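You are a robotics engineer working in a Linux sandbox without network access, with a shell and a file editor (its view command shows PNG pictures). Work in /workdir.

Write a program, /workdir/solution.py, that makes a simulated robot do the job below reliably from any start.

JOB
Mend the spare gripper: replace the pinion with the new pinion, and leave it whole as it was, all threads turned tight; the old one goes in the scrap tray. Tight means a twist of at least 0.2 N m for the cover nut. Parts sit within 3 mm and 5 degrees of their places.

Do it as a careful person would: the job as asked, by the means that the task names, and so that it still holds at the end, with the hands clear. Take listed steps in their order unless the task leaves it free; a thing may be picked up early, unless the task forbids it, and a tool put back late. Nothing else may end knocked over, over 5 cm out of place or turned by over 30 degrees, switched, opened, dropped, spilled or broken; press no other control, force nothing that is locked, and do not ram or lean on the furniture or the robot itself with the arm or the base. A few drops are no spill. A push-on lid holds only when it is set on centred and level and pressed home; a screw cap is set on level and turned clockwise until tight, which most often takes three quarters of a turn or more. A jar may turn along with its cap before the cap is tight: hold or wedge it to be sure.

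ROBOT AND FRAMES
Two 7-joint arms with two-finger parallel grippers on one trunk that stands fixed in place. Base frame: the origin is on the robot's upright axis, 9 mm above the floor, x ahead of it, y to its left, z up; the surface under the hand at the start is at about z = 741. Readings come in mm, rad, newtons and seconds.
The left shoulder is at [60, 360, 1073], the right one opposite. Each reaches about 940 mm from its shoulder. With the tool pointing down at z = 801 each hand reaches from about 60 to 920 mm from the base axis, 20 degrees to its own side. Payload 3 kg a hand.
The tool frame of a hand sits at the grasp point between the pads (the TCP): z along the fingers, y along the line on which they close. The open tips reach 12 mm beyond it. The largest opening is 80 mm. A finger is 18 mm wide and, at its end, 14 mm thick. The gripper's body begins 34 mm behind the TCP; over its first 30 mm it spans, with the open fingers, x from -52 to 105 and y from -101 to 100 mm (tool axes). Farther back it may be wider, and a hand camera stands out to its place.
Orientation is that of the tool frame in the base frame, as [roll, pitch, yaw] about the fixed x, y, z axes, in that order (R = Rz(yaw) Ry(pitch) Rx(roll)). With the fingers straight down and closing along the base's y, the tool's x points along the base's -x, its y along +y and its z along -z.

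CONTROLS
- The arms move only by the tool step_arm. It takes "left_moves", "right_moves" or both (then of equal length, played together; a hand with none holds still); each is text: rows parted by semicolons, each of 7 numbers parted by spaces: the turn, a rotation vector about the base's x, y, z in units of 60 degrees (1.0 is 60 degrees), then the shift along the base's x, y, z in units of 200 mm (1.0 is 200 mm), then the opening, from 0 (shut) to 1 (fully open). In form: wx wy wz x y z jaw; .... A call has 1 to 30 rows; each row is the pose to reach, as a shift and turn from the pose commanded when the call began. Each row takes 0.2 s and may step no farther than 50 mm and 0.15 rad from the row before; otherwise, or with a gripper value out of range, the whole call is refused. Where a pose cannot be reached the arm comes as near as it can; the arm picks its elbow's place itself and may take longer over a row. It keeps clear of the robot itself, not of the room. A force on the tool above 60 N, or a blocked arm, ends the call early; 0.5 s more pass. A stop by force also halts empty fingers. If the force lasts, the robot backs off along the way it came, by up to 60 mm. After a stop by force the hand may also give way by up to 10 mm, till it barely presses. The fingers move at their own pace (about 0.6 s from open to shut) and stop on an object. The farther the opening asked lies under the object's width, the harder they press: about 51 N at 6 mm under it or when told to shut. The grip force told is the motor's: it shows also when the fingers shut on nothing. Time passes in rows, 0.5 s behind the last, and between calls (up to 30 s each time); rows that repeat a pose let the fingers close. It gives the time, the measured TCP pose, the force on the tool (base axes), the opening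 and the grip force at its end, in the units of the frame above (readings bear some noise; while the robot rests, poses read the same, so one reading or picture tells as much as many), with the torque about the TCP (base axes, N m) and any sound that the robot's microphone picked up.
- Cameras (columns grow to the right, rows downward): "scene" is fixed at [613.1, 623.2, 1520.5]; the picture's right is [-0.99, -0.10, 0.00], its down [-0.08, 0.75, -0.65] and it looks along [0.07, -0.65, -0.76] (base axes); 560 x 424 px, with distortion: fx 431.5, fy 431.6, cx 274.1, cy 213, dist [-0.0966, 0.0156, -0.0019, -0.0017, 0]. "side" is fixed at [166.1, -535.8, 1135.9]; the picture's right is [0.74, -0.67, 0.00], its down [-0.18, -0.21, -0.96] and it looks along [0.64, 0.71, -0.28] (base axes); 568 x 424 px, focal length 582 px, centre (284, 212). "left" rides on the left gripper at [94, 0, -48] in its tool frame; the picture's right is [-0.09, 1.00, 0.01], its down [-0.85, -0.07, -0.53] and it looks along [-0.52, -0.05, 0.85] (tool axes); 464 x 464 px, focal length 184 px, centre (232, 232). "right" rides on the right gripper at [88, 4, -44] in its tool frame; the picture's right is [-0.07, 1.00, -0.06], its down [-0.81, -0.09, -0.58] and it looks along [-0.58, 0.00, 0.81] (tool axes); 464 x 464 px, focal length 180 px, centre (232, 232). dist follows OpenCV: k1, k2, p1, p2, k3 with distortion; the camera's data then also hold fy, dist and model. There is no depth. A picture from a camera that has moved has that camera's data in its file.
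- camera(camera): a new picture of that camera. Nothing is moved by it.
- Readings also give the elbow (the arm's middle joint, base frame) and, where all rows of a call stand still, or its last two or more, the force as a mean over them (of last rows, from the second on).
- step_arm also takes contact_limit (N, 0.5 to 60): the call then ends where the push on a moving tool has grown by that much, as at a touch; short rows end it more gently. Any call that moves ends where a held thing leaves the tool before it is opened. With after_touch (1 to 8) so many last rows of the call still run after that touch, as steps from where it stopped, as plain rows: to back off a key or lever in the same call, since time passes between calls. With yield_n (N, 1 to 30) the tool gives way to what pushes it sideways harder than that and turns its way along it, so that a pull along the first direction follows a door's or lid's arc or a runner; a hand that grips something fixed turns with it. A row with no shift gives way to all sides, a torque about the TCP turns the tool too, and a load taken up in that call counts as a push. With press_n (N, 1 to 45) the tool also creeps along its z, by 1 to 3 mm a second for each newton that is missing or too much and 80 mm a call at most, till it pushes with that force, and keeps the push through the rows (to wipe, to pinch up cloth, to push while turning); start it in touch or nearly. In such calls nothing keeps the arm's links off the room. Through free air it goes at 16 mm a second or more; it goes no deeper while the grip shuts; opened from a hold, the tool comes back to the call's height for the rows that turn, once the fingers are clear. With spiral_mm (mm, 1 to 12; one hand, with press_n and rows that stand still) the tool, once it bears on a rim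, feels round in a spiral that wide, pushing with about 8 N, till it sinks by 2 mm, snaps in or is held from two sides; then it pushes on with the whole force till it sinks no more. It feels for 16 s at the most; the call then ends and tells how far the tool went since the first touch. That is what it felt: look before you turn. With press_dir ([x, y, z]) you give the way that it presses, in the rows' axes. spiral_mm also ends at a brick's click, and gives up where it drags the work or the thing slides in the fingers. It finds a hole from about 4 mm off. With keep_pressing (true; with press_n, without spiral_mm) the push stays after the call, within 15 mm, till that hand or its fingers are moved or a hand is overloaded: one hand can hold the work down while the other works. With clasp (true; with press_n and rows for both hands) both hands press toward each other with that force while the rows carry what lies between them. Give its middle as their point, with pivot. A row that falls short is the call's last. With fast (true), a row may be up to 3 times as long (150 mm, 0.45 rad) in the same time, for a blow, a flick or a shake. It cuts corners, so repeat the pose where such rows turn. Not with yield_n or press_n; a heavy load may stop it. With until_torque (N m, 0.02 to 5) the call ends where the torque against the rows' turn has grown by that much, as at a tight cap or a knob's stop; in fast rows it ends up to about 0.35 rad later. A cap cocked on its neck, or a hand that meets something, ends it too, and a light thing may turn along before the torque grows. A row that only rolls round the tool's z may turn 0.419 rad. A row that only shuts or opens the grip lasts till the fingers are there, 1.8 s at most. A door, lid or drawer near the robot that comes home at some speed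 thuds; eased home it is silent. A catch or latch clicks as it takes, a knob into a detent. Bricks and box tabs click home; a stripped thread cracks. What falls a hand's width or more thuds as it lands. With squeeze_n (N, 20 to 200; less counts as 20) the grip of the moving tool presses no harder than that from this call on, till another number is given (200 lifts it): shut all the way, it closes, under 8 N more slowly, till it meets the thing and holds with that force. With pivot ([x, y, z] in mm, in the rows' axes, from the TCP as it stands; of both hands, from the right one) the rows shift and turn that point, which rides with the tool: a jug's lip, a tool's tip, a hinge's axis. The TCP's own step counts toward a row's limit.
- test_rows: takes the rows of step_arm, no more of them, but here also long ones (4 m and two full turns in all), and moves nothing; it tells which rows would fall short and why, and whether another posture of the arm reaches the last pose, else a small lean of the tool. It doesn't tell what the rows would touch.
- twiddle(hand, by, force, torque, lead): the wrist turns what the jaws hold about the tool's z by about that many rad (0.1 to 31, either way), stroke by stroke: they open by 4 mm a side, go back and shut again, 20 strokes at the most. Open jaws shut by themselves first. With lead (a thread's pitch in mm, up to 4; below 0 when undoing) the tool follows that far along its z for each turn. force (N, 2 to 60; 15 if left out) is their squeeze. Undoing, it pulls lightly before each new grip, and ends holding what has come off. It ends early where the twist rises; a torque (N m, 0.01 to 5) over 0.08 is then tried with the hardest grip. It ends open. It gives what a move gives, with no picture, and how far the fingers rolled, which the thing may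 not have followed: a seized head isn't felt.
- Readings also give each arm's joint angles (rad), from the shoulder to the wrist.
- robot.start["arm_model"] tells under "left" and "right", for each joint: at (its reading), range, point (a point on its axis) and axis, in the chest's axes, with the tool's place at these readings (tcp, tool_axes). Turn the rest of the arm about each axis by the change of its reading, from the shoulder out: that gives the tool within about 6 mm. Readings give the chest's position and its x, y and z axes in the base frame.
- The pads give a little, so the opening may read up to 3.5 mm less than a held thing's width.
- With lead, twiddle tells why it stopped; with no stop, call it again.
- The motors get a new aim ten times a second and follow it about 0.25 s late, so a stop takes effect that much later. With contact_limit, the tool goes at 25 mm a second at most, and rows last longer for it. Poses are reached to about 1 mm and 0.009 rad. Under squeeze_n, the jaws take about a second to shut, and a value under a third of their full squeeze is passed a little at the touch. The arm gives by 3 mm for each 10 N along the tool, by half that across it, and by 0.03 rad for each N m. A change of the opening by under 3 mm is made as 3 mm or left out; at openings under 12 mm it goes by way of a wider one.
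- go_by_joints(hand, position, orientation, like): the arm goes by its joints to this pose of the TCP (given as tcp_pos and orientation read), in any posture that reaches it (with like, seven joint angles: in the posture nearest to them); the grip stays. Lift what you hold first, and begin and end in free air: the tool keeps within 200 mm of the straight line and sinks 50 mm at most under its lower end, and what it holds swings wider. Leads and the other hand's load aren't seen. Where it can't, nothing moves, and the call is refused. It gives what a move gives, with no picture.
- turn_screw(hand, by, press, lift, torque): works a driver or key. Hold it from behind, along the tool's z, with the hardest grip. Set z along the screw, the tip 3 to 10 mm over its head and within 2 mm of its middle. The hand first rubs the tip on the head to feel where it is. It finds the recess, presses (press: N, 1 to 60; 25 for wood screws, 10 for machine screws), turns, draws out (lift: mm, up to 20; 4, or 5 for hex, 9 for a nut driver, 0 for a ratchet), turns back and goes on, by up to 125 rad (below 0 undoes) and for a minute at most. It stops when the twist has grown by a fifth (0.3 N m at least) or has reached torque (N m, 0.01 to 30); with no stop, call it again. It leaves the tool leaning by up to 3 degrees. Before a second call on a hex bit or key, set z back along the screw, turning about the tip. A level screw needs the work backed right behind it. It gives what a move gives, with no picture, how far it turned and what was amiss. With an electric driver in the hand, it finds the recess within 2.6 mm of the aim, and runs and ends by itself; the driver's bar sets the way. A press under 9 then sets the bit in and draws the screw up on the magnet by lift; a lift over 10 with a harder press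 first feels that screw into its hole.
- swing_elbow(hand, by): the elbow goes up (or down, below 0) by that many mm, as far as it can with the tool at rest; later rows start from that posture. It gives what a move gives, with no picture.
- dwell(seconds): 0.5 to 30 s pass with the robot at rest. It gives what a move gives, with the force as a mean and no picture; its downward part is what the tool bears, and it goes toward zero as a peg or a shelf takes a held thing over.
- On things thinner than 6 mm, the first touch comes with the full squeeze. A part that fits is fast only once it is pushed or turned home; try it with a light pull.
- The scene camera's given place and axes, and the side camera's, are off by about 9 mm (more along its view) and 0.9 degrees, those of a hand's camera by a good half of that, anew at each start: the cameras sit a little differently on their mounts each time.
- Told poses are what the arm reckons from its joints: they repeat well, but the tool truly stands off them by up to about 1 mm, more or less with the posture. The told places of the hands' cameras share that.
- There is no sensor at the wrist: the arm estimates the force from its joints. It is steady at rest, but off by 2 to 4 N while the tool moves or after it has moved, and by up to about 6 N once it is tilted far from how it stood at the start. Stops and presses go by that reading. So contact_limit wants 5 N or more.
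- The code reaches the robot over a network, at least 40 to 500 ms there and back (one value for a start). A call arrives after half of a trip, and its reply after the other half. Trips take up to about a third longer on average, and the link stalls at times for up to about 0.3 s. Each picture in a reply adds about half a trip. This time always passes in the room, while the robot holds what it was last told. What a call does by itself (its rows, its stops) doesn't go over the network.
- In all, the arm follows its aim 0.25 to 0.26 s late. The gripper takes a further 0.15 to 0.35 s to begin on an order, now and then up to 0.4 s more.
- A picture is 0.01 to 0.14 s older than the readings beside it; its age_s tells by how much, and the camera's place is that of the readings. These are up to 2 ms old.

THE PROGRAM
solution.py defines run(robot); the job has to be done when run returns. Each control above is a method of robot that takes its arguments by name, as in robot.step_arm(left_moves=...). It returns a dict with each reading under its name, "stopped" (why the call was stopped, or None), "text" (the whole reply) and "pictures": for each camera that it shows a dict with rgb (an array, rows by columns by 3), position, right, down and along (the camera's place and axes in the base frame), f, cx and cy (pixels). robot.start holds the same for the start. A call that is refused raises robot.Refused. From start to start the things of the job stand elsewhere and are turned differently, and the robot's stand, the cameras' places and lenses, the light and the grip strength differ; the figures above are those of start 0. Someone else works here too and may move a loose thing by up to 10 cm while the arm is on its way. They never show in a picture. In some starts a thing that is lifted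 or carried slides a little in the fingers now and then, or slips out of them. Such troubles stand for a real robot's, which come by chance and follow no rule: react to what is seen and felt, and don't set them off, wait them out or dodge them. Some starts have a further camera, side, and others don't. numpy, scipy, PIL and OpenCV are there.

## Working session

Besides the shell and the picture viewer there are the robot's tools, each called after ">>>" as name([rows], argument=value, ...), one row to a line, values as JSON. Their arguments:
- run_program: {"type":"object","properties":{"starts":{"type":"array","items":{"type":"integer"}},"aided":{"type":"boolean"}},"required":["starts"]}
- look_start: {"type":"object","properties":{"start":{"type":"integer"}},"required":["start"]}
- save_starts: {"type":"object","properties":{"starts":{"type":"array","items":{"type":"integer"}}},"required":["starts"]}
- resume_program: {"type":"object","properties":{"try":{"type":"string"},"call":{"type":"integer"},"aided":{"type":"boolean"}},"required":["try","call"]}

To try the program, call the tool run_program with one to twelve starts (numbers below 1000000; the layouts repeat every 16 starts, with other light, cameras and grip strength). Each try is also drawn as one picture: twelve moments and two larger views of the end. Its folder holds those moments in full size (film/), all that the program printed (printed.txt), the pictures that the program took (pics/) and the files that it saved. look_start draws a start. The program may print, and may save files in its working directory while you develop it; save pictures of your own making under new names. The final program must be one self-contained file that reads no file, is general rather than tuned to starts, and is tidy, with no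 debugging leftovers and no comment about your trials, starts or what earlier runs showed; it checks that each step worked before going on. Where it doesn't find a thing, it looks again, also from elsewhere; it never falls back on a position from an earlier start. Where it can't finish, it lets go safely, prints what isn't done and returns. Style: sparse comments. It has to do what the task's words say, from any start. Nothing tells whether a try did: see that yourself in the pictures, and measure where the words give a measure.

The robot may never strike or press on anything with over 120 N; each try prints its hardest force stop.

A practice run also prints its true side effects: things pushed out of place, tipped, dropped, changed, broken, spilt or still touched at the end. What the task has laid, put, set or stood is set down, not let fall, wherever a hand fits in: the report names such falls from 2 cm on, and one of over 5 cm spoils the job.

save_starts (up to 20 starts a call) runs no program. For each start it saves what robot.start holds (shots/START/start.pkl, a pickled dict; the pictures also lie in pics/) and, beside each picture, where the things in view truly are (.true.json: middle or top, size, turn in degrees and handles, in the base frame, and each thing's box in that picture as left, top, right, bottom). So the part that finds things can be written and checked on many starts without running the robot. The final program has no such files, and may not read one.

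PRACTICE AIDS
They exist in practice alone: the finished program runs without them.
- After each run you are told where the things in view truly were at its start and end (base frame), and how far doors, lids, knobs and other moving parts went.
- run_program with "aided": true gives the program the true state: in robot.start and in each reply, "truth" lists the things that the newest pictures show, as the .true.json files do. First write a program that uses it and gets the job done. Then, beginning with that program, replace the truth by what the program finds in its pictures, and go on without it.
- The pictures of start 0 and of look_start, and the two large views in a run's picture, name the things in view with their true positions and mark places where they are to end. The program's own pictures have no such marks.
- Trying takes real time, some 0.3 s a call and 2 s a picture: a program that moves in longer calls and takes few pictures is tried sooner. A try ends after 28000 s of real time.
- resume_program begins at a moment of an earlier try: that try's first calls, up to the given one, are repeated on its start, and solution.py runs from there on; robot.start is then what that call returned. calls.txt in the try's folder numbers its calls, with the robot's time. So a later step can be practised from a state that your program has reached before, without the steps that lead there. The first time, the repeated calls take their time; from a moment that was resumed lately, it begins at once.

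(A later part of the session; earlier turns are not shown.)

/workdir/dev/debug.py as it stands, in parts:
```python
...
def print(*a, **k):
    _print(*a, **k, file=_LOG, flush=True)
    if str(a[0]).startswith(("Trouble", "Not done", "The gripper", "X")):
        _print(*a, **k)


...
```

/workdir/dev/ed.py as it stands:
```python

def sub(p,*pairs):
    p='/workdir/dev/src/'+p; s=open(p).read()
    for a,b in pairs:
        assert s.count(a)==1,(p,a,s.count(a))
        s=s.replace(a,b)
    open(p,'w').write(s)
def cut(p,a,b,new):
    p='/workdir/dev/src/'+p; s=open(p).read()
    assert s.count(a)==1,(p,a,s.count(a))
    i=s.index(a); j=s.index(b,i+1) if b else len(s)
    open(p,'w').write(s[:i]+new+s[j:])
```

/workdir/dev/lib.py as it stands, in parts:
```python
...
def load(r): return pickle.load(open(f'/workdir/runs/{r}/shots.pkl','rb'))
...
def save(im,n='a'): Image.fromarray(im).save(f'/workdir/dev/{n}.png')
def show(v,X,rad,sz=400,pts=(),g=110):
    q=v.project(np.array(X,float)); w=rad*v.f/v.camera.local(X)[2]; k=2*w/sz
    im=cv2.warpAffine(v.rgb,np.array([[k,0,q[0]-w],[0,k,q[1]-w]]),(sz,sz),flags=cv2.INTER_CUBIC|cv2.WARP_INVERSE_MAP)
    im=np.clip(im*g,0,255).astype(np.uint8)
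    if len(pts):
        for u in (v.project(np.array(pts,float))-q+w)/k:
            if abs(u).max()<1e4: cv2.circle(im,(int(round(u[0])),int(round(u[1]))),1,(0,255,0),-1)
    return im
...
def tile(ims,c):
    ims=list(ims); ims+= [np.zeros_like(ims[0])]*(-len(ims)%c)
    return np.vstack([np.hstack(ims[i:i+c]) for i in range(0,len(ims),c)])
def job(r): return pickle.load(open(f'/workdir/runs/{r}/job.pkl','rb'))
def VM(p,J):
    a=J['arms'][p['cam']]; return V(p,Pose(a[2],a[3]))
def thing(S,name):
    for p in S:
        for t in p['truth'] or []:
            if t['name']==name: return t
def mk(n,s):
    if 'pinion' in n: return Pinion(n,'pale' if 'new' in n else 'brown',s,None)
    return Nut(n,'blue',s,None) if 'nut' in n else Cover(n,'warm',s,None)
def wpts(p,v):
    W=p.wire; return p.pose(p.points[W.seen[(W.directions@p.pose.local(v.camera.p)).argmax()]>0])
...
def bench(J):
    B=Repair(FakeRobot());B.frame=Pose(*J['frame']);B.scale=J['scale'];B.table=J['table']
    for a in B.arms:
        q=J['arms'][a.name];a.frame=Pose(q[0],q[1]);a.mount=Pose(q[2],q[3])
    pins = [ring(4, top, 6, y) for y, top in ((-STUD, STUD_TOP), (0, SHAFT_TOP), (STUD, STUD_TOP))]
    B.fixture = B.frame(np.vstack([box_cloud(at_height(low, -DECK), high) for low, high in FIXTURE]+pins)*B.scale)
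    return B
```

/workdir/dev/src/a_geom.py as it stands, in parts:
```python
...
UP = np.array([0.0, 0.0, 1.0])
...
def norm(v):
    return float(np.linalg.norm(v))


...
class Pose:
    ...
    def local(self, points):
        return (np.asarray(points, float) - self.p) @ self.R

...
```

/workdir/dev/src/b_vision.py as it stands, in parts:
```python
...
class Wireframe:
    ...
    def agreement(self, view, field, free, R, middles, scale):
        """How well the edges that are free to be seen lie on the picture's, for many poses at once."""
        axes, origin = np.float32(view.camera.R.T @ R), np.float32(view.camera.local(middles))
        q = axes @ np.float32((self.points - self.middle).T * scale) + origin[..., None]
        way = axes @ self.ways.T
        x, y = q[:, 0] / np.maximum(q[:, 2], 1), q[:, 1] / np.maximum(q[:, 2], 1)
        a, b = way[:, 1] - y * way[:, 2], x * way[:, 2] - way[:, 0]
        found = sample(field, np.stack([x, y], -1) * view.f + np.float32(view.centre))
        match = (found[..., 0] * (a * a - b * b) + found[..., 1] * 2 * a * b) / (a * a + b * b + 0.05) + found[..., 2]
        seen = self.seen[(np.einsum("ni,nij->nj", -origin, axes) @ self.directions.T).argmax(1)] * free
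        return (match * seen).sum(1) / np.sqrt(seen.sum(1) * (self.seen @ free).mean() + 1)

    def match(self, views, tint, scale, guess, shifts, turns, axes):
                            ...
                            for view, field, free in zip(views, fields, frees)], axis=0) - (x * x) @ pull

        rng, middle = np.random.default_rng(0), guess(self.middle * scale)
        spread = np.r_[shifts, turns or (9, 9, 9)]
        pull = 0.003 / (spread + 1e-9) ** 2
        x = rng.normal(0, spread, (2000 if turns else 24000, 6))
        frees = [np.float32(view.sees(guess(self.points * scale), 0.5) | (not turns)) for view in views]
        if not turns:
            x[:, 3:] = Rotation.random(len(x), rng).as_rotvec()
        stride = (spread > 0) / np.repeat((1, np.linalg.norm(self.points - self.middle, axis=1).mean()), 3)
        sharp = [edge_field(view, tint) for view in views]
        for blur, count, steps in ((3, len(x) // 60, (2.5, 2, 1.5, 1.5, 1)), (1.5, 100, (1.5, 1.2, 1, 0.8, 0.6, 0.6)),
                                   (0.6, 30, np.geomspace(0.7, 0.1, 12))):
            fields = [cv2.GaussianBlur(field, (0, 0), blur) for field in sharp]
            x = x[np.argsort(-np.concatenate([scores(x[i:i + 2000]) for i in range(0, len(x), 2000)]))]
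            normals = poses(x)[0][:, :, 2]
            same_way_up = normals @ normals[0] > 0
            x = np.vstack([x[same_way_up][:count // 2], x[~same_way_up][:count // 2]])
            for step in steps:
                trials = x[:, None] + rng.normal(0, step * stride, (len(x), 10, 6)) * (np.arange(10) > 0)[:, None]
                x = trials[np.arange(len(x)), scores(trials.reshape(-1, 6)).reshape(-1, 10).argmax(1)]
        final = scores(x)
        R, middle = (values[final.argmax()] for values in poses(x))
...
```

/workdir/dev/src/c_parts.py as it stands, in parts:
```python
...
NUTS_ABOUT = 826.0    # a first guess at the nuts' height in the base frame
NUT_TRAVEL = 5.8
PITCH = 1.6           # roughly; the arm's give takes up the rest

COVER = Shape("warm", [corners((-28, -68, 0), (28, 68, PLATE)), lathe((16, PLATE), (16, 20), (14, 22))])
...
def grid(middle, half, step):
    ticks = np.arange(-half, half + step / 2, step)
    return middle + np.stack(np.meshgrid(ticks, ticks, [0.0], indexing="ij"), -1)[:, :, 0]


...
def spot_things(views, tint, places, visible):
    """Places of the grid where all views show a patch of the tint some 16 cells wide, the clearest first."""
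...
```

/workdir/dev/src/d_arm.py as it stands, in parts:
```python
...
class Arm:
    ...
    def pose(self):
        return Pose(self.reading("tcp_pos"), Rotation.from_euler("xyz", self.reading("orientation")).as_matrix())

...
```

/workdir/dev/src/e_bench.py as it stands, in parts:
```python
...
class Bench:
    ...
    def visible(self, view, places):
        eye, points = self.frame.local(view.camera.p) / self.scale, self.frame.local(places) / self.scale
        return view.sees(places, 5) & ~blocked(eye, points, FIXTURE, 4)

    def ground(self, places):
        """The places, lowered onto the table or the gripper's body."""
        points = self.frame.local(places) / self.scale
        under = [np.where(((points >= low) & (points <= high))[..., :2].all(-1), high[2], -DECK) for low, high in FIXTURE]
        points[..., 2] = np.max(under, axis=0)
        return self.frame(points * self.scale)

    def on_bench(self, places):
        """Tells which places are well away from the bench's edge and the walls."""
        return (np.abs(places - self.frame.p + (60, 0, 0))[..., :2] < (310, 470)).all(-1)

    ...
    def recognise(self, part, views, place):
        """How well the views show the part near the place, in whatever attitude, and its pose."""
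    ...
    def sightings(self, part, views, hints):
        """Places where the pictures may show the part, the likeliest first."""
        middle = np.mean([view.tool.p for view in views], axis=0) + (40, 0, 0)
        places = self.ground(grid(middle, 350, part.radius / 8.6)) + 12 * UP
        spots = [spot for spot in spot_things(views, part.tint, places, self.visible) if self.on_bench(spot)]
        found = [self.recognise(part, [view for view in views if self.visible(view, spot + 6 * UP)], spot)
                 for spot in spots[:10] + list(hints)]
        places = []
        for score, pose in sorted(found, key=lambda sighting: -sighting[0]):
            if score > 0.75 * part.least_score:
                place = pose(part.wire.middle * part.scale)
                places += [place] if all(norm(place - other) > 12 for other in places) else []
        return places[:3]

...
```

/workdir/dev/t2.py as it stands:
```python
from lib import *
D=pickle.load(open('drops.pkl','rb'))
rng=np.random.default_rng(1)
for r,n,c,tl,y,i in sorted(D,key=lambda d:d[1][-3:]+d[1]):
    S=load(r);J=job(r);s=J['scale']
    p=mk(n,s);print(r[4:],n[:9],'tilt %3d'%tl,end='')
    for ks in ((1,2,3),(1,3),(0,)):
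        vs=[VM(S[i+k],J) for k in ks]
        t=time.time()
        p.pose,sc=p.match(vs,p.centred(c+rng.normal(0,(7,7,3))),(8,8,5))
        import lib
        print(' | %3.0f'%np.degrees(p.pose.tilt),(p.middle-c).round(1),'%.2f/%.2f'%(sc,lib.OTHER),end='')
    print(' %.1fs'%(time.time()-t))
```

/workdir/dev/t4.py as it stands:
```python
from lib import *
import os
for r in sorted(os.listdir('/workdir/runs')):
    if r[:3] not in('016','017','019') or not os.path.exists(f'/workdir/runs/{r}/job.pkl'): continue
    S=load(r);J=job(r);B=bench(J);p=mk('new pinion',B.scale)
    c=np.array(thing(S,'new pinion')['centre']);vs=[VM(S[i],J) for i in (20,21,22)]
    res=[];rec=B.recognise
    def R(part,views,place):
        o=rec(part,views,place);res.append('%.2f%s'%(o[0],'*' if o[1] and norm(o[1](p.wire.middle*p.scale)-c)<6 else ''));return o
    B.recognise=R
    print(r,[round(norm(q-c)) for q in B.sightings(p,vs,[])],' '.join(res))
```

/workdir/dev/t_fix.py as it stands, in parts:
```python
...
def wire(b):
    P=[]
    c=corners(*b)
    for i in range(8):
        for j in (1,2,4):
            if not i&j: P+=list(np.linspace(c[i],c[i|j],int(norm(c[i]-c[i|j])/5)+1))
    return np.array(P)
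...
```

```bash
cd /workdir/dev && sed -i "s/S=load(r);J=job(r);B=bench(J)/S=load(r);J=job(r)\n    if not J['frame']: continue\n    B=bench(J)/; s/for i in (20,21,22)\]/for i in range(16,len(S)) if S[i]['cam']=='right' and abs(S[i]['tcp'][2]-B.table-220)<3][:3]/" t4.py && time OMP_NUM_THREADS=1 python t4.py
```

```text
016_start0 [277, 157, 242] 0.27 0.34 0.23 0.26 0.25 0.22 0.23 0.00 0.31 0.32
016_start1 [414, 330, 536] 0.00 0.00 0.00 0.00 0.24 0.00 0.24 0.28 0.30 0.30
016_start3 [298, 172, 280] 0.24 0.31 0.25 0.26 0.31 0.00 0.30 0.00 0.34 0.32
017_start1 [12, 330, 415] 0.25 0.00 0.00 0.22 0.41 0.00 0.31 0.24 0.32 0.00
017_start10 [356, 269, 233] 0.25 0.33 0.33 0.20 0.28 0.22 0.00 0.31 0.31 0.26
017_start11 [1, 127, 177] 0.36* 0.33 0.31 0.25 0.22 0.24 0.00 0.33 0.00 0.32
017_start12 [249, 97, 187] 0.34* 0.36 0.34 0.00 0.40 0.21 0.29 0.00 0.27 0.35
017_start13 [134, 152, 191] 0.26 0.35 0.33 0.26 0.25 0.30 0.30 0.22 0.29 0.29
017_start2 [230, 211, 252] 0.34* 0.38 0.29 0.30 0.23 0.00 0.30 0.29 0.39 0.36
017_start4 [359, 195, 236] 0.29 0.35 0.27 0.37 0.21 0.22 0.23 0.28 0.27 0.00
017_start5 [191, 68, 2] 0.28 0.36 0.25 0.30* 0.27 0.30 0.28 0.00 0.24 0.00
017_start6 [310, 243, 203] 0.33 0.26 0.24 0.28 0.20 0.24* 0.25 0.37 0.30 0.00
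017_start7 [3, 354, 214] 0.45* 0.00 0.21 0.32 0.25 0.20 0.28 0.34 0.22 0.00
017_start8 [2, 201, 207] 0.43* 0.40 0.28 0.25 0.23 0.26 0.26 0.27 0.30 0.33
017_start9 [1, 238, 215] 0.46* 0.39 0.27 0.24 0.28 0.36 0.40 0.33 0.00 0.20
019_start14 [1, 216, 246] 0.43* 0.37 0.28 0.22 0.33 0.00 0.33 0.21 0.00 0.32
019_start15 [1, 191, 167] 0.37* 0.29 0.32 0.24 0.00 0.29 0.23 0.25 0.00 0.29
019_start16 [176, 250, 10] 0.27 0.27 0.00 0.21 0.24 0.24 0.21 0.27 0.25 0.31
019_start17 [1, 429, 281] 0.49* 0.22 0.31 0.23 0.00 0.30 0.26 0.23 0.00 0.33
019_start18 [199, 279, 374] 0.28 0.20 0.00 0.40 0.24 0.21 0.23 0.29 0.00 0.31
019_start20 [353, 264, 193] 0.32 0.33 0.25 0.25 0.23 0.30 0.00 0.35 0.00 0.00
019_start21 [161, 211, 131] 0.30 0.31 0.25 0.19 0.20 0.34 0.32 0.23 0.00 0.41
019_start22 [75, 240, 20] 0.34 0.27 0.34 0.22 0.23 0.30 0.00 0.35 0.00 0.32
019_start23 [376, 0, 215] 0.45* 0.34 0.24 0.45 0.19 0.21 0.26 0.30 0.00 0.26
019_start24 [1, 174, 263] 0.43* 0.36 0.28 0.24 0.00 0.23 0.00 0.24 0.28 0.27
019_start27 [2, 78, 90] 0.37* 0.34 0.00 0.22 0.29 0.30 0.32 0.26 0.31 0.31
real	2m51.656s
user	2m53.600s
sys	0m13.582s
```

```bash
cd /workdir/dev && cat > t5.py <<'E'
from lib import *
ims=[]
for r in ('017_start13','019_start20','019_start21','019_start23'):
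    S=load(r);J=job(r);B=bench(J);p=mk('new pinion',B.scale)
    c=np.array(thing(S,'new pinion')['centre']);vs=[VM(S[i],J) for i in range(16,len(S)) if S[i]['cam']=='right' and abs(S[i]['tcp'][2]-B.table-220)<3][:3]
    middle = np.mean([view.tool.p for view in vs], axis=0) + (40, 0, 0)
    places = B.ground(grid(middle, 350, p.radius / 8.6)) + 12 * UP
    spots = [spot for spot in spot_things(vs, p.tint, places, B.visible) if B.on_bench(spot)]
    print(r,[round(norm(s-c)) for s in spots[:12]],c-B.frame.p)
    for g in (spots[0],B.sightings(p,vs,[])[0]):
        sc,p.pose=B.recognise(p,[v for v in vs if B.visible(v,g)],g);print(sc,p.middle-c,p.pose.tilt)
        ims+=[show(v,g,50,280,wpts(p,v)) for v in vs]
save(tile(ims,6))
E
OMP_NUM_THREADS=1 python t5.py
```

```text
017_start13 [13, 123, 167, 201, 151, 210, 210, 94, 93, 54, 165, 152] [  -4.96 -129.73  -49.98]
0.26330384643909477 [5.35 4.9  1.8 ] 0.7516252156486436
0.3602692766700405 [-41.01 120.91  49.25] 2.1483484713568513
019_start20 [183, 252, 129, 7, 63, 269, 100, 349, 131, 225, 159, 100] [  85.12 -150.81  -48.69]
0.32330863153581 [-130.48  133.73   48.2 ] 2.251687775913632
0.3620757418219488 [-224.89  274.76    6.31] 0.7241581398431213
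019_start21 [219, 174, 114, 9, 74, 226, 119, 203, 136, 149, 226, 145] [  36.12 -166.5   -44.8 ]
0.29563835607190525 [-73.7  193.18  44.5 ] 1.0540193304954995
0.4467142747188531 [ 42.1  150.01  47.97] 2.3806045160673044
019_start23 [1, 198, 162, 366, 167, 274, 249, 244, 261, 405, 394, 285] [-196.51 -150.87  -46.94]
0.44502727791940194 [-0.08  0.38 -0.16] 0.07185020197653971
0.4525758124347622 [174.05 334.11  -0.35] 0.6516782078162833
```

View /workdir/dev/a.png

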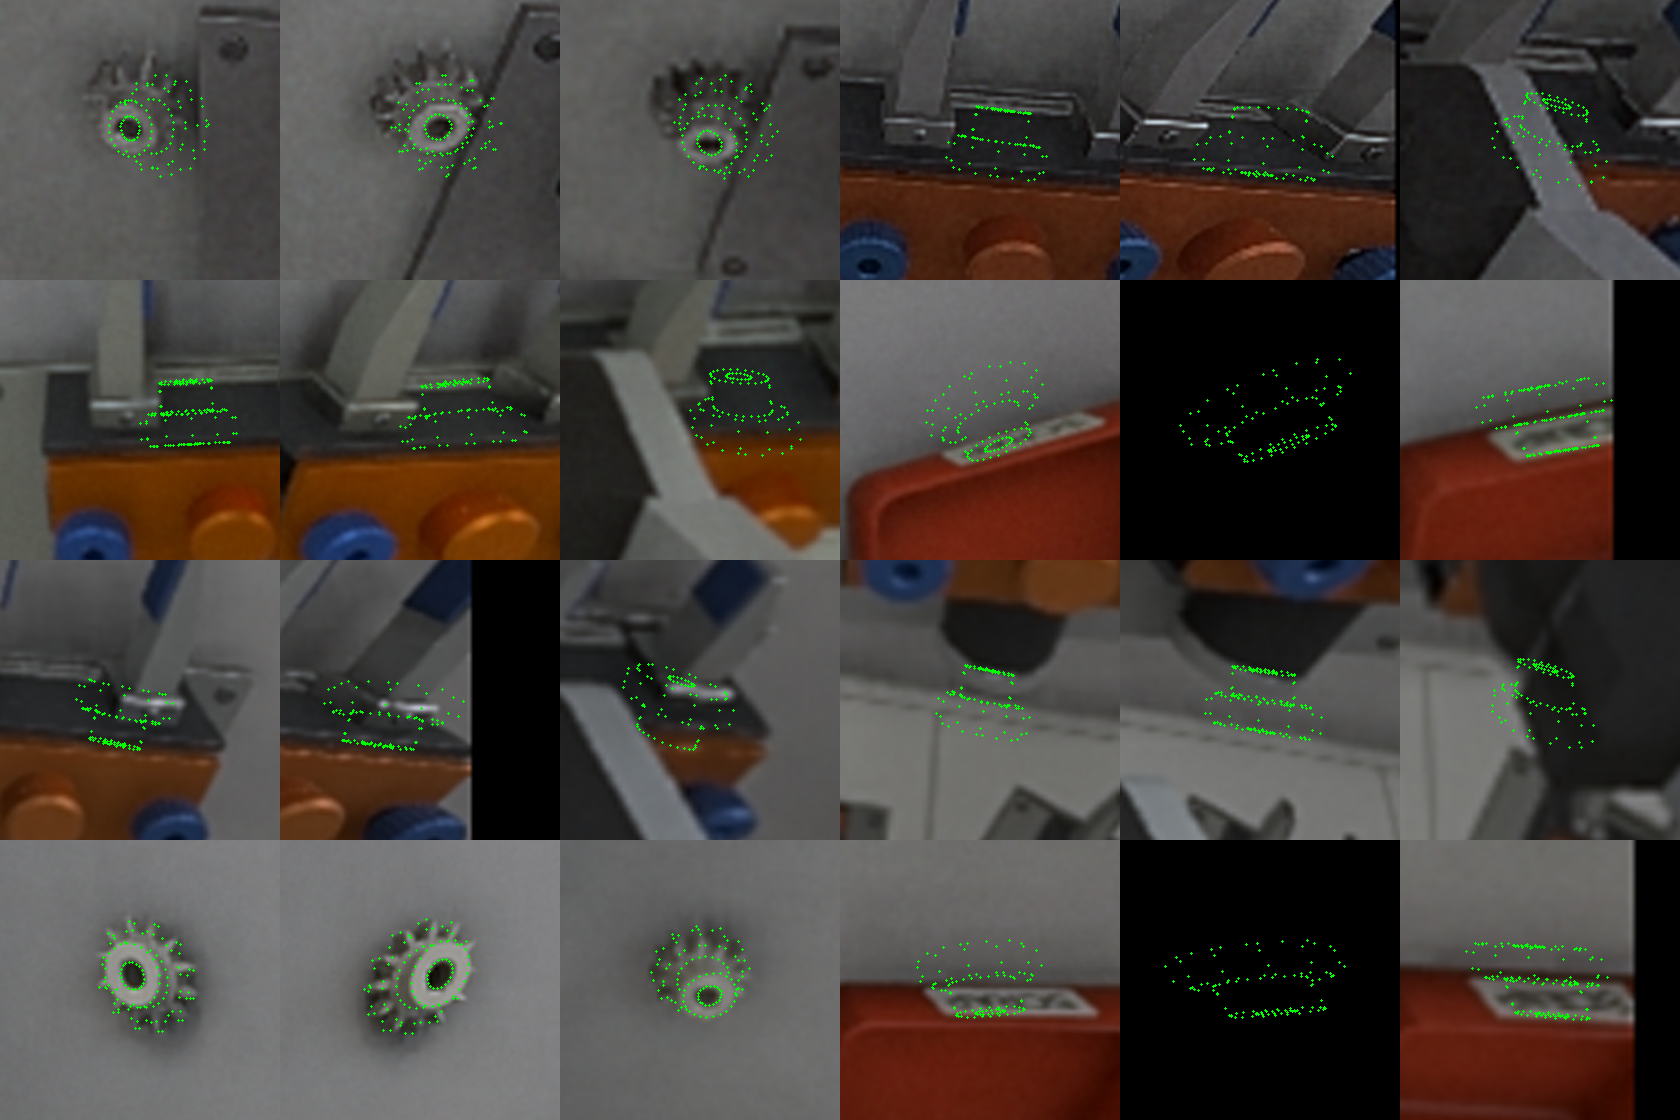

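```bash
cd /workdir/dev && python - <<'E'
from ed import *
sub('b_vision.py',('''        match = (found[..., 0] * (a * a - b * b) + found[..., 1] * 2 * a * b) / (a * a + b * b + 0.05) + found[..., 2]
''',''),('''        return (match * seen).sum(1) / np.sqrt(seen.sum(1) * (self.seen @ free).mean() + 1)
''','''        count, weight = seen.sum(1) + 1, seen / (a * a + b * b + 0.1)
        total = (found[..., 2] * seen).sum(1)
        # As a covariance, so that plain straight edges score nothing.
        for shown, wanted in ((found[..., 0], (a * a - b * b) * weight), (found[..., 1], 2 * a * b * weight)):
            total += (shown * wanted).sum(1) - (shown * seen).sum(1) * wanted.sum(1) / count
        return total / np.sqrt(count * ((self.seen @ free).mean() + 1))
'''),('''            x[:, 3:] = Rotation.random(len(x), rng).as_rotvec()
''','''            x[:, 3:] = Rotation.random(len(x), rng).as_rotvec()
            x[::5, 3:5] = 0
'''),('((3, len(x) // 60, (2.5, 2, 1.5, 1.5, 1)), (1.5, 100,','((2, len(x) // 50, (2.5, 2, 1.5, 1.5, 1)), (1, 100,'),('(0.6, 30, np','(0.4, 30, np'),
('''            fields = [cv2.GaussianBlur(field, (0, 0), blur) for field in sharp]
''','''            fields = [cv2.GaussianBlur(field, (0, 0), blur * view.f / max(view.camera.local(middle)[2], 50))
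                      for view, field in zip(views, sharp)]
'''))
E
sed -i "s/,'%.2f\/%.2f'%(sc,lib.OTHER)/,'%.2f'%sc/; s/for ks in ((1,2,3),(1,3),(0,))/for ks in ((1,2,3),)/" t2.py
export OMP_NUM_THREADS=1; python t2.py > o2.txt & python t4.py; wait; cat o2.txt
```

```text
016_start0 [2, 176, 277] 0.17 0.20 0.17 0.16 0.27* 0.11 0.17 0.00 0.17 0.22
016_start1 [536, 256, 417] 0.00 0.00 0.00 0.00 0.18 0.00 0.21 0.27 0.16 0.20
016_start3 [185, 5, 279] 0.16 0.23 0.18 0.17 0.23* 0.00 0.24* 0.00 0.13 0.25
017_start1 [6, 256, 417] 0.17 0.00 0.00 0.18 0.28 0.00 0.20 0.21 0.17 0.00
017_start10 [2, 354] 0.31* 0.19 0.21 0.13 0.17 0.16 0.00 0.16 0.15 0.17
017_start11 [1, 202] 0.40* 0.17 0.18 0.14 0.13 0.17 0.00 0.16 0.00 0.21
017_start12 [2, 324, 84] 0.40* 0.22 0.20 0.00 0.15 0.17 0.27 0.00 0.15 0.13
017_start13 [2, 208, 207] 0.40* 0.18 0.18 0.17 0.16 0.23 0.23 0.15 0.16 0.20
017_start2 [1, 249, 188] 0.39* 0.20 0.19 0.16 0.18 0.00 0.16 0.18 0.15 0.21
017_start4 [2, 177] 0.17 0.20 0.34* 0.13 0.17 0.18 0.15 0.16 0.12 0.00
017_start5 [3] 0.18 0.17 0.19 0.34* 0.17 0.18 0.15 0.00 0.12 0.00
017_start6 [1, 17, 221] 0.20 0.18 0.14 0.23 0.15 0.26* 0.23 0.20 0.15 0.00
017_start7 [3, 391] 0.46* 0.00 0.18 0.16 0.17 0.16 0.24 0.16 0.13 0.00
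017_start8 [2, 288, 168] 0.47* 0.21 0.20 0.17 0.20 0.15 0.16 0.21 0.15 0.20
017_start9 [2, 182] 0.47* 0.21 0.16 0.18 0.18 0.16 0.19 0.14 0.00 0.13
019_start14 [1, 283, 191] 0.46* 0.21 0.19 0.17 0.16 0.00 0.14 0.12 0.00 0.26
019_start15 [1, 269, 170] 0.43* 0.18 0.17 0.17 0.00 0.21 0.08 0.25 0.00 0.19
019_start16 [1, 181] 0.36* 0.17 0.00 0.16 0.17 0.17 0.16 0.15 0.12 0.23
019_start17 [1, 263, 426] 0.47* 0.15 0.18 0.16 0.00 0.15 0.20 0.16 0.00 0.20
019_start18 [2, 176, 367] 0.19 0.29* 0.00 0.22 0.10 0.13 0.16 0.21 0.00 0.12
019_start20 [1, 180, 264] 0.21 0.20 0.17 0.32* 0.18 0.19 0.00 0.13 0.00 0.00
019_start21 [1] 0.18 0.17 0.18 0.32* 0.14 0.16 0.16 0.14 0.00 0.16
019_start22 [2, 75, 81] 0.18 0.15 0.32* 0.17 0.16 0.13 0.00 0.21 0.00 0.22
019_start23 [0, 413] 0.45* 0.16 0.17 0.19 0.16 0.18 0.17 0.13 0.00 0.24
019_start24 [1, 165, 288] 0.47* 0.20 0.18 0.16 0.00 0.16 0.00 0.20 0.17 0.17
019_start27 [1, 204] 0.41* 0.17 0.00 0.18 0.18 0.16 0.15 0.18 0.17 0.21
start16 new pinio tilt   0 |   1 [ 0.3 -0.6  0. ] 0.45 1.1s
start17 new pinio tilt  90 |  85 [-0.   0.3 -0.5] 0.37 1.1s
start20 new pinio tilt 126 | 127 [-0.3 -0.2  0.3] 0.38 1.1s
start22 new pinio tilt 180 | 178 [ 0.3 -0.2  0.5] 0.44 1.2s
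start27 new pinio tilt   0 |   1 [-0.  -0.6  1. ] 0.45 1.1s
start16 old pinio tilt   0 |   1 [0.3 0.2 0.2] 0.46 1.1s
start17 old pinio tilt 107 | 110 [-0.5 -0.2  1. ] 0.29 1.1s
start20 old pinio tilt 130 | 130 [0.4 0.4 0.7] 0.33 1.1s
start22 old pinio tilt   0 |   1 [ 0.2 -0.8 -0.4] 0.43 1.2s
start27 old pinio tilt  91 |  91 [ 0.1 -0.3 -1. ] 0.32 1.2s
start16 left cove tilt 155 | 157 [ 0.6  0.4 -1.1] 0.63 1.2s
start17 left cove tilt  90 |  88 [-0.4  0.2 -0.1] 0.40 1.2s
start20 left cove tilt 180 | 178 [ 0.   0.3 -0.5] 0.64 1.2s
start22 left cove tilt   0 |   3 [-0.4 -0.1 -0.4] 0.57 1.2s
start23 left cove tilt 180 |   8 [ 2.  -8.5 -0.3] -0.52 1.2s
start27 left cove tilt   0 |   4 [ 0.8 -0.1 -1.4] 0.58 1.2s
start14 right cov tilt   0 |   3 [-0.4  0.2 -0.2] 0.57 1.2s
start15 right cov tilt  46 |  46 [-0.  -0.1  0.2] 0.40 1.2s
start16 right cov tilt 180 | 177 [-0.5 -0.1 -1.1] 0.60 1.2s
start17 right cov tilt   0 |   3 [-0.  -0.5 -0.5] 0.52 1.2s
start20 right cov tilt  90 |  90 [ 0.2 -0.4  0.3] 0.34 1.3s
start21 right cov tilt   0 |   3 [ 0.2 -0.1 -0.2] 0.60 1.3s
start22 right cov tilt 180 | 177 [-0.3 -0.  -0.6] 0.59 1.3s
start23 right cov tilt 180 | 177 [ 0.2  1.1 -0.9] 0.64 1.2s
start24 right cov tilt  47 |  47 [0.5 0.7 0.6] 0.46 1.3s
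start27 right cov tilt 180 | 177 [-0.2  0.7 -0.1] 0.58 1.3s
start16 cover tilt  24 |  23 [ 0.7 -0.1 -0.7] 0.56 1.6s
start17 cover tilt   0 |   1 [ 0.5 -0.3 -2.1] 0.61 1.5s
start20 cover tilt   0 |   1 [-0.6  0.3 -1. ] 0.64 1.6s
start22 cover tilt   0 |   1 [-0.9  0.1 -1.2] 0.59 1.5s
start27 cover tilt 180 | 178 [ 0.2  0.4 -1.6] 0.52 1.5s
```

```bash
cd /workdir/dev && python - <<'E'
from ed import *
sub('e_bench.py',('spots[:10]','spots[:14]'))
sub('c_parts.py',('NUT_TRAVEL = 5.8\n','NUT_TRAVEL = 5.8\nTIGHT = 0.2          # N m\n'))
E
cat > t6.py <<'E'
from lib import *
D=pickle.load(open('drops.pkl','rb'))
for r,n,c,tl,y,i in D:
    if (n=='old pinion' and tl) or (n=='new pinion' and r[-2:] in('16','17')):
        S=load(r);J=job(r);B=bench(J);p=mk('new pinion',B.scale);vs=[VM(S[i+k],J) for k in (1,2,3)]
        o=[]
        for g in B.ground(grid(c,35,35).reshape(-1,3))+8*UP:
            sc,P=B.recognise(p,vs,g);o.append('%.2f%s'%(sc,'*' if norm(P(p.wire.middle*p.scale)-c)<5 else ''))
        print(r,n,o)
E
OMP_NUM_THREADS=1 python t6.py; python build.py
```

```text
019_start16 new pinion ['0.04', '0.11', '0.11', '0.13', '0.45*', '0.13', '0.10', '0.20', '0.10']
019_start17 old pinion ['0.14', '0.14', '0.17', '0.16', '0.11', '0.16', '0.15', '0.07', '0.13']
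019_start17 new pinion ['0.15', '0.13', '0.03', '0.12', '0.38*', '0.11', '0.12', '0.15', '0.16']
019_start20 old pinion ['0.10', '0.15', '0.13', '0.15', '0.12', '0.14', '0.16', '0.15', '0.09']
019_start27 old pinion ['0.14', '0.12', '0.12', '0.14', '0.11', '0.16', '0.15', '0.16', '0.11']
1515 lines
```

>>> run_program(starts=[4,5,12], aided=true)

```text
start 4: the program ran to its end; ended at 1408 s after 673 calls; force stops 0; side effects: none; picture: runs/020_start4/film.png
truly, at the start (base frame, mm): new pinion middle [742.0, -132.0, 760.0], turned -56.0 degrees; gear cover middle [657.0, 19.0, 819.0], turned -88.0 degrees; cover nut middle [655.0, 71.0, 823.0], turned -88.0 degrees; cover nut middle [658.0, -33.0, 825.0], turned -141.0 degrees; scrap tray inside top [572.0, 173.0, 753.0], turned -73.0 degrees; scrap tray middle [572.0, 173.0, 762.0], turned -73.0 degrees; gripper leaflet middle [887.0, 143.0, 888.0], turned -76.0 degrees
truly, at the end (base frame, mm): new pinion middle [657.0, 19.0, 806.0], turned -58.0 degrees; gear cover middle [657.0, 19.0, 819.0], turned -88.0 degrees; cover nut middle [655.0, 71.0, 823.0], turned -165.0 degrees; cover nut middle [658.0, -33.0, 823.0], turned 155.0 degrees; pinion middle [574.0, 173.0, 764.0], turned -115.0 degrees; scrap tray inside top [572.0, 173.0, 753.0], turned -73.0 degrees; scrap tray middle [572.0, 173.0, 762.0], turned -73.0 degrees
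The gripper is mended.

start 5: the program ran to its end; ended at 1190 s after 599 calls; force stops 1, the hardest at 60 N; side effects: none; picture: runs/020_start5/film.png
truly, at the start (base frame, mm): new pinion middle [723.0, -248.0, 759.0], turned 107.0 degrees; gear cover middle [687.0, -81.0, 814.0], turned -97.0 degrees; cover nut middle [692.0, -33.0, 818.0], turned -179.0 degrees; cover nut middle [681.0, -130.0, 818.0], turned -83.0 degrees; scrap tray inside top [617.0, 168.0, 752.0], turned -82.0 degrees; scrap tray middle [617.0, 168.0, 761.0], turned -82.0 degrees
truly, at the end (base frame, mm): new pinion middle [687.0, -81.0, 802.0], turned 143.0 degrees; gear cover middle [687.0, -81.0, 814.0], turned -97.0 degrees; cover nut middle [692.0, -33.0, 817.0], turned -65.0 degrees; cover nut middle [681.0, -130.0, 817.0], turned 170.0 degrees; pinion middle [617.0, 169.0, 763.0], turned -97.0 degrees; scrap tray inside top [617.0, 168.0, 752.0], turned -82.0 degrees; scrap tray middle [617.0, 168.0, 761.0], turned -82.0 degrees
Trouble: the left cover nut is not between the fingers
The gripper is mended.

start 12: the program ran to its end; ended at 1331 s after 681 calls; force stops 0; side effects: none; picture: runs/020_start12/film.png
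truly, at the start (base frame, mm): new pinion middle [597.0, -56.0, 758.0], turned 46.0 degrees; gear cover middle [713.0, 4.0, 813.0], turned -85.0 degrees; cover nut middle [709.0, 52.0, 818.0], turned -65.0 degrees; cover nut middle [717.0, -45.0, 818.0], turned 45.0 degrees; scrap tray inside top [684.0, 219.0, 751.0], turned -64.0 degrees; scrap tray middle [684.0, 219.0, 761.0], turned -64.0 degrees
truly, at the end (base frame, mm): new pinion middle [713.0, 4.0, 801.0], turned 34.0 degrees; gear cover middle [714.0, 4.0, 813.0], turned -85.0 degrees; cover nut middle [709.0, 52.0, 816.0], turned -168.0 degrees; cover nut middle [717.0, -45.0, 816.0], turned -148.0 degrees; pinion middle [686.0, 219.0, 762.0], turned -101.0 degrees; scrap tray inside top [684.0, 219.0, 751.0], turned -64.0 degrees; scrap tray middle [684.0, 219.0, 761.0], turned -64.0 degrees
Trouble: the cover slipped out of the fingers
The gripper is mended.
```

```bash
cd /workdir/runs && grep -n -B22 -A22 "^Trouble" 020_start5/log.txt | cut -c1-330; grep -h TWIST 020_start*/log.txt | sed 's/TWIST //' | tr '\n' ' '; grep -h "has_slid\|END\|spiral" 020*/log.txt | cut -c1-200 | grep -v "= False"; grep -h "match  =" 020*/log.txt | sed 's/.*), //' | tr -d ']' | tr '\n' ' '
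```

```text
282- 405       ~ right {'contact_limit': 30} stops so far: 1, the hardest at 60 N [536.7, 8.7, 774.6] F [-0.5, 1.0, -0.7] T [-0.04, -0.11, 0.01] w 24.6
283- 405    < grip right, left cover nut, P([537.    9.  764.6] [ 0.   0.  -6.6]), 34.41, 22.91 = True
284- 405   < pick  = right
285- 405   > insert right, P([692.6 -32.8 815. ] [ 0.   0.  -6.6]), 12 t=807
286- 406       ~ right {} stops so far: 1, the hardest at 60 N [692.3, -33.1, 844.0] F [0.8, 0.4, -1.1] T [-0.18, -0.05, -0.12] w 24.6
287- 407        TRUE V64 cover nut [692, -33, 835] y-34 t0 rel[ 0.3 -0.2  9. ]
288- 407      < match  = [P([694.  -35.6 826.2] [   2.5   -0.1 -139.4]), 0.30]
289- 407     < has_slid right = True
290- 408       ~ right {} stops so far: 1, the hardest at 60 N [691.4, -30.6, 845.0] F [-1.2, 0.0, -0.4] T [0.05, -0.28, -0.02] w 24.6
291- 409        TRUE V65 cover nut [691, -30, 837] y-37 t2 rel[ 0.4 -0.   8. ]
292- 409      < match  = [P([692.7 -32.8 827.4] [   0.3    0.  -140.9]), 0.31]
293- 409     < has_slid right = False
294- 409    < bring right, P([692.6 -32.8 815. ] [ 0.   0.  -6.6]), 12 = P([691.4 -30.9 832.9] [  0.    2.4 -58.2])
295- 410       ~ right {'contact_limit': 6.0} stops so far: 1, the hardest at 60 N | stopped in row 12 (right hand): touch [691.8, -31.1, 832.9] F [-0.6, 0.0, 1.2] T [0.07, -0.19, 0.04] w 24.6
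296- 410    < lower right, P([691.4 -30.9 832.9] [  0.    2.4 -58.2]) = -0.00
297- 411      ~ right {} stops so far: 1, the hardest at 60 N [691.8, -31.1, 832.8] F [-0.6, -0.1, 1.3] T [0.07, -0.19, 0.04] w 34.7
298- 412      ~ right {} stops so far: 1, the hardest at 60 N [691.8, -30.7, 864.5] F [0.0, -0.6, 1.4] T [0.29, -0.04, -0.14] w 34.7
299- 412   < strokes right, left cover nut, [692.6 -32.8 809.5] = [0, -0.72, 1.68]
300- 413     ~ right {} stops so far: 1, the hardest at 60 N [692.6, -33.1, 851.8] F [1.2, -0.4, 0.5] T [0.04, 0.04, 0.01] w 34.7
301- 414     ~ right {} stops so far: 1, the hardest at 60 N [692.7, -33.2, 831.5] F [-1.9, -0.3, 1.5] T [0.26, -0.19, 0.12] w 34.7
302- 415     ~ right {'squeeze_n': 200} stops so far: 1, the hardest at 60 N [692.6, -33.1, 831.5] F [-1.8, -0.4, 1.3] T [0.26, -0.19, 0.12] w 0.0
303- 415   ! fit_nut Failed('the left cover nut is not between the fingers')
304:Trouble: the left cover nut is not between the fingers
305- 415  > make_safe  t=825
306- 416     ~ right {} stops so far: 1, the hardest at 60 N [692.6, -33.1, 831.5] F [-1.8, -0.4, 1.3] T [0.26, -0.19, 0.12] w 9.9
307- 417     ~ right {} stops so far: 1, the hardest at 60 N [692.4, -33.2, 863.0] F [-1.0, -0.2, 0.0] T [0.1, -0.09, -0.09] w 9.9
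308- 418     ~ right {} stops so far: 1, the hardest at 60 N [350.0, -429.4, 1042.8] F [-0.5, 1.8, 1.1] T [0.01, -0.21, -0.04] w 9.9
309- 418  > fit_nut 1 t=831
310- 418   > find left cover nut t=831
311- 419      ~ right {} stops so far: 1, the hardest at 60 N [698.9, -41.4, 936.0] F [-0.7, 3.1, -0.2] T [-0.25, -0.26, -0.08] w 79.7
312- 420      TRUE V66 cover nut [698, 130, 759] y-161 t47
313- 421      ~ right {} stops so far: 1, the hardest at 60 N [702.7, -31.3, 937.4] F [-1.7, -1.1, 1.2] T [0.21, -0.34, -0.09] w 79.7
314- 423      ~ right {} stops so far: 1, the hardest at 60 N [694.4, -23.3, 937.4] F [1.8, -0.7, 1.4] T [0.31, 0.24, -0.11] w 79.7
315- 425      ~ right {} stops so far: 1, the hardest at 60 N [685.4, -26.4, 936.9] F [0.9, -0.8, 1.2] T [0.3, 0.11, 0.01] w 79.7
316- 426     < match  = [P([694.3 135.9 751.7] [41.6 21.9 21.9]), 0.62]
317- 426     < match  = [P([ 681.1 -131.   807.9] [ -1.1  -1.4 -47.6]), 0.57]
318- 426     < match  = [P([ 929.5 -227.7  751.8] [ -76.6   83.9 -119.2]), -0.06]
319- 426     < match  = [P([ 925.4 -270.7  753.2] [ 18.6 -20.5 -64.4]), -0.05]
320- 426     < match  = [P([686.  -79.5 810.1] [  -8.3    4.3 -130.9]), -0.31]
321- 426     < match  = [P([671.1 -21.3 793.7] [ -38.7  -11.1 -150.8]), -0.38]
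322- 426     < match  = [P([687.4 -82.3 809.8] [-3.5 -1.3  6.1]), -0.27]
323- 426     < match  = [P([691.9 -33.2 810.2] [-34.   19.2 146.1]), -0.30]
324- 426     < match  = [P([708.6 -69.9 796.6] [ 35.5 -32.1 -21.8]), -0.39]
325- 426     < match  = [P([691.6 -32.7 809.1] [ 51.1   6.9 -81.1]), -0.33]
326- 426    < sightings left cover nut, [V66, V67, V68, V69], arr = [[698.2 132.  757. ]]
[0.01] [0.01] [0.0] [0.0] [-0.01] [0.02] [0.02] [-0.02] [0.0] [-0.01] [-0.01] [0.0] [-0.1] [0.01] [0.02] [0.37, 0.42, 0.53, 0.53] [0.0] [-0.03] [-0.02] [-0.01] [-0.02] [0.01] [-0.04] [-0.02] [-0.03] [-0.01] [-0.02] [0.0] [0.0] [0.04] [-0.01] [0.62, 0.44, 0.58] [-0.01] [-0.01] [-0.02] [-0.03] [-0.02] [-0.1] [-0.02] [-0.03] [-0.01] [0.0] [-0.02] [-0.02] [-0.02] [-0.01] [0.0] [0.35, 0.29, 0.31, 0.28] [-0.01] [-0.02] [0.0] [-0.01] [-0.01] [0.0] [0.05] [-0.03] [-0.01] [0.01] [-0.03] [-0.02] [0.01] [-0.05] [-0.01] [0.12, 0.17, 0.03] [0.62, 0.56] [-0.01] [-0.02] [-0.01] [-0.01] [-0.02] [0.09] [-0.03] [-0.02] [-0.01] [-0.01] [0.06] [0.61, 0.59] [-0.02] [0.0] [0.0] [0.01] [-0.01] [-0.01] [0.0] [-0.01] [0.0] [0.0] [-0.04] [0.65, 0.64]  289      ~ left {'press_n': 10, 'spiral_mm': 4, 'press_dir': [0, 0, -1]} the left tool went since the first touch: [-0.3, 0.4, -17.7] | stopped in row 3 (left hand): it sank and bears again, or is he
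 361     < has_slid right = True
 527     < has_slid left = True
END calls 681 pics 78 t 1331.4 cpu 66
 302      ~ right {'press_n': 10, 'spiral_mm': 4, 'press_dir': [0, 0, -1]} the right tool went since the first touch: [-0.2, -0.3, 0.0] | stopped in row 3 (right hand): it sank and bears again, or is 
 326      ~ left {'press_n': 10, 'spiral_mm': 4, 'press_dir': [0, 0, -1]} the left tool went since the first touch: [0.7, 0.4, -13.7] | stopped in row 3 (left hand): it sank and bears again, or is hel
END calls 673 pics 66 t 1407.6 cpu 39
 280     < has_slid right = True
 282     < has_slid right = True
 407     < has_slid right = True
 479     < has_slid left = True
END calls 599 pics 87 t 1190.3 cpu 64
0.42 0.22 0.21 0.28 0.20 0.15 0.15 0.15 0.20 0.23 0.14 0.13 0.44 0.44 0.55 0.54 0.34 0.33 0.53 0.53 0.43 0.42 0.35 0.49 0.48 0.62 0.61 0.22 0.71 0.70 0.70 0.68 0.70 0.70 0.68 0.69 0.68 0.65 0.62 0.62 0.62 0.62 0.45 0.54 0.53 0.61 0.61 0.38 0.41 0.60 0.59 0.57 0.56 0.35 0.37 0.58 0.57 0.16 0.22 0.38 0.19 0.14 0.16 0.17 0.17 0.10 0.22 0.47 0.47 0.54 0.53 0.35 0.35 0.53 0.53 0.49 0.48 0.35 0.49 0.48 0.57 0.57 0.33 0.54 0.53 0.59 0.58 0.35 0.60 0.59 0.54 0.53 0.32 0.55 0.55 0.18 0.39 0.19 0.18 0.15 0.15 0.18 0.13 0.15 0.23 0.15 0.19 0.45 0.44 0.56 0.55 0.31 0.30 0.53 0.53 0.43 0.43 0.37 0.51 0.50 0.61 0.60 0.33 0.56 0.55 0.58 0.57 0.29 0.29 0.37 0.57 0.57 0.58 0.57 0.30 0.31 0.62 0.57 -0.06 -0.05 -0.31 -0.38 -0.27 -0.30 -0.39 -0.33 0.37 0.37 0.37 0.61 0.60 0.37 0.37 0.57 0.56 
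```

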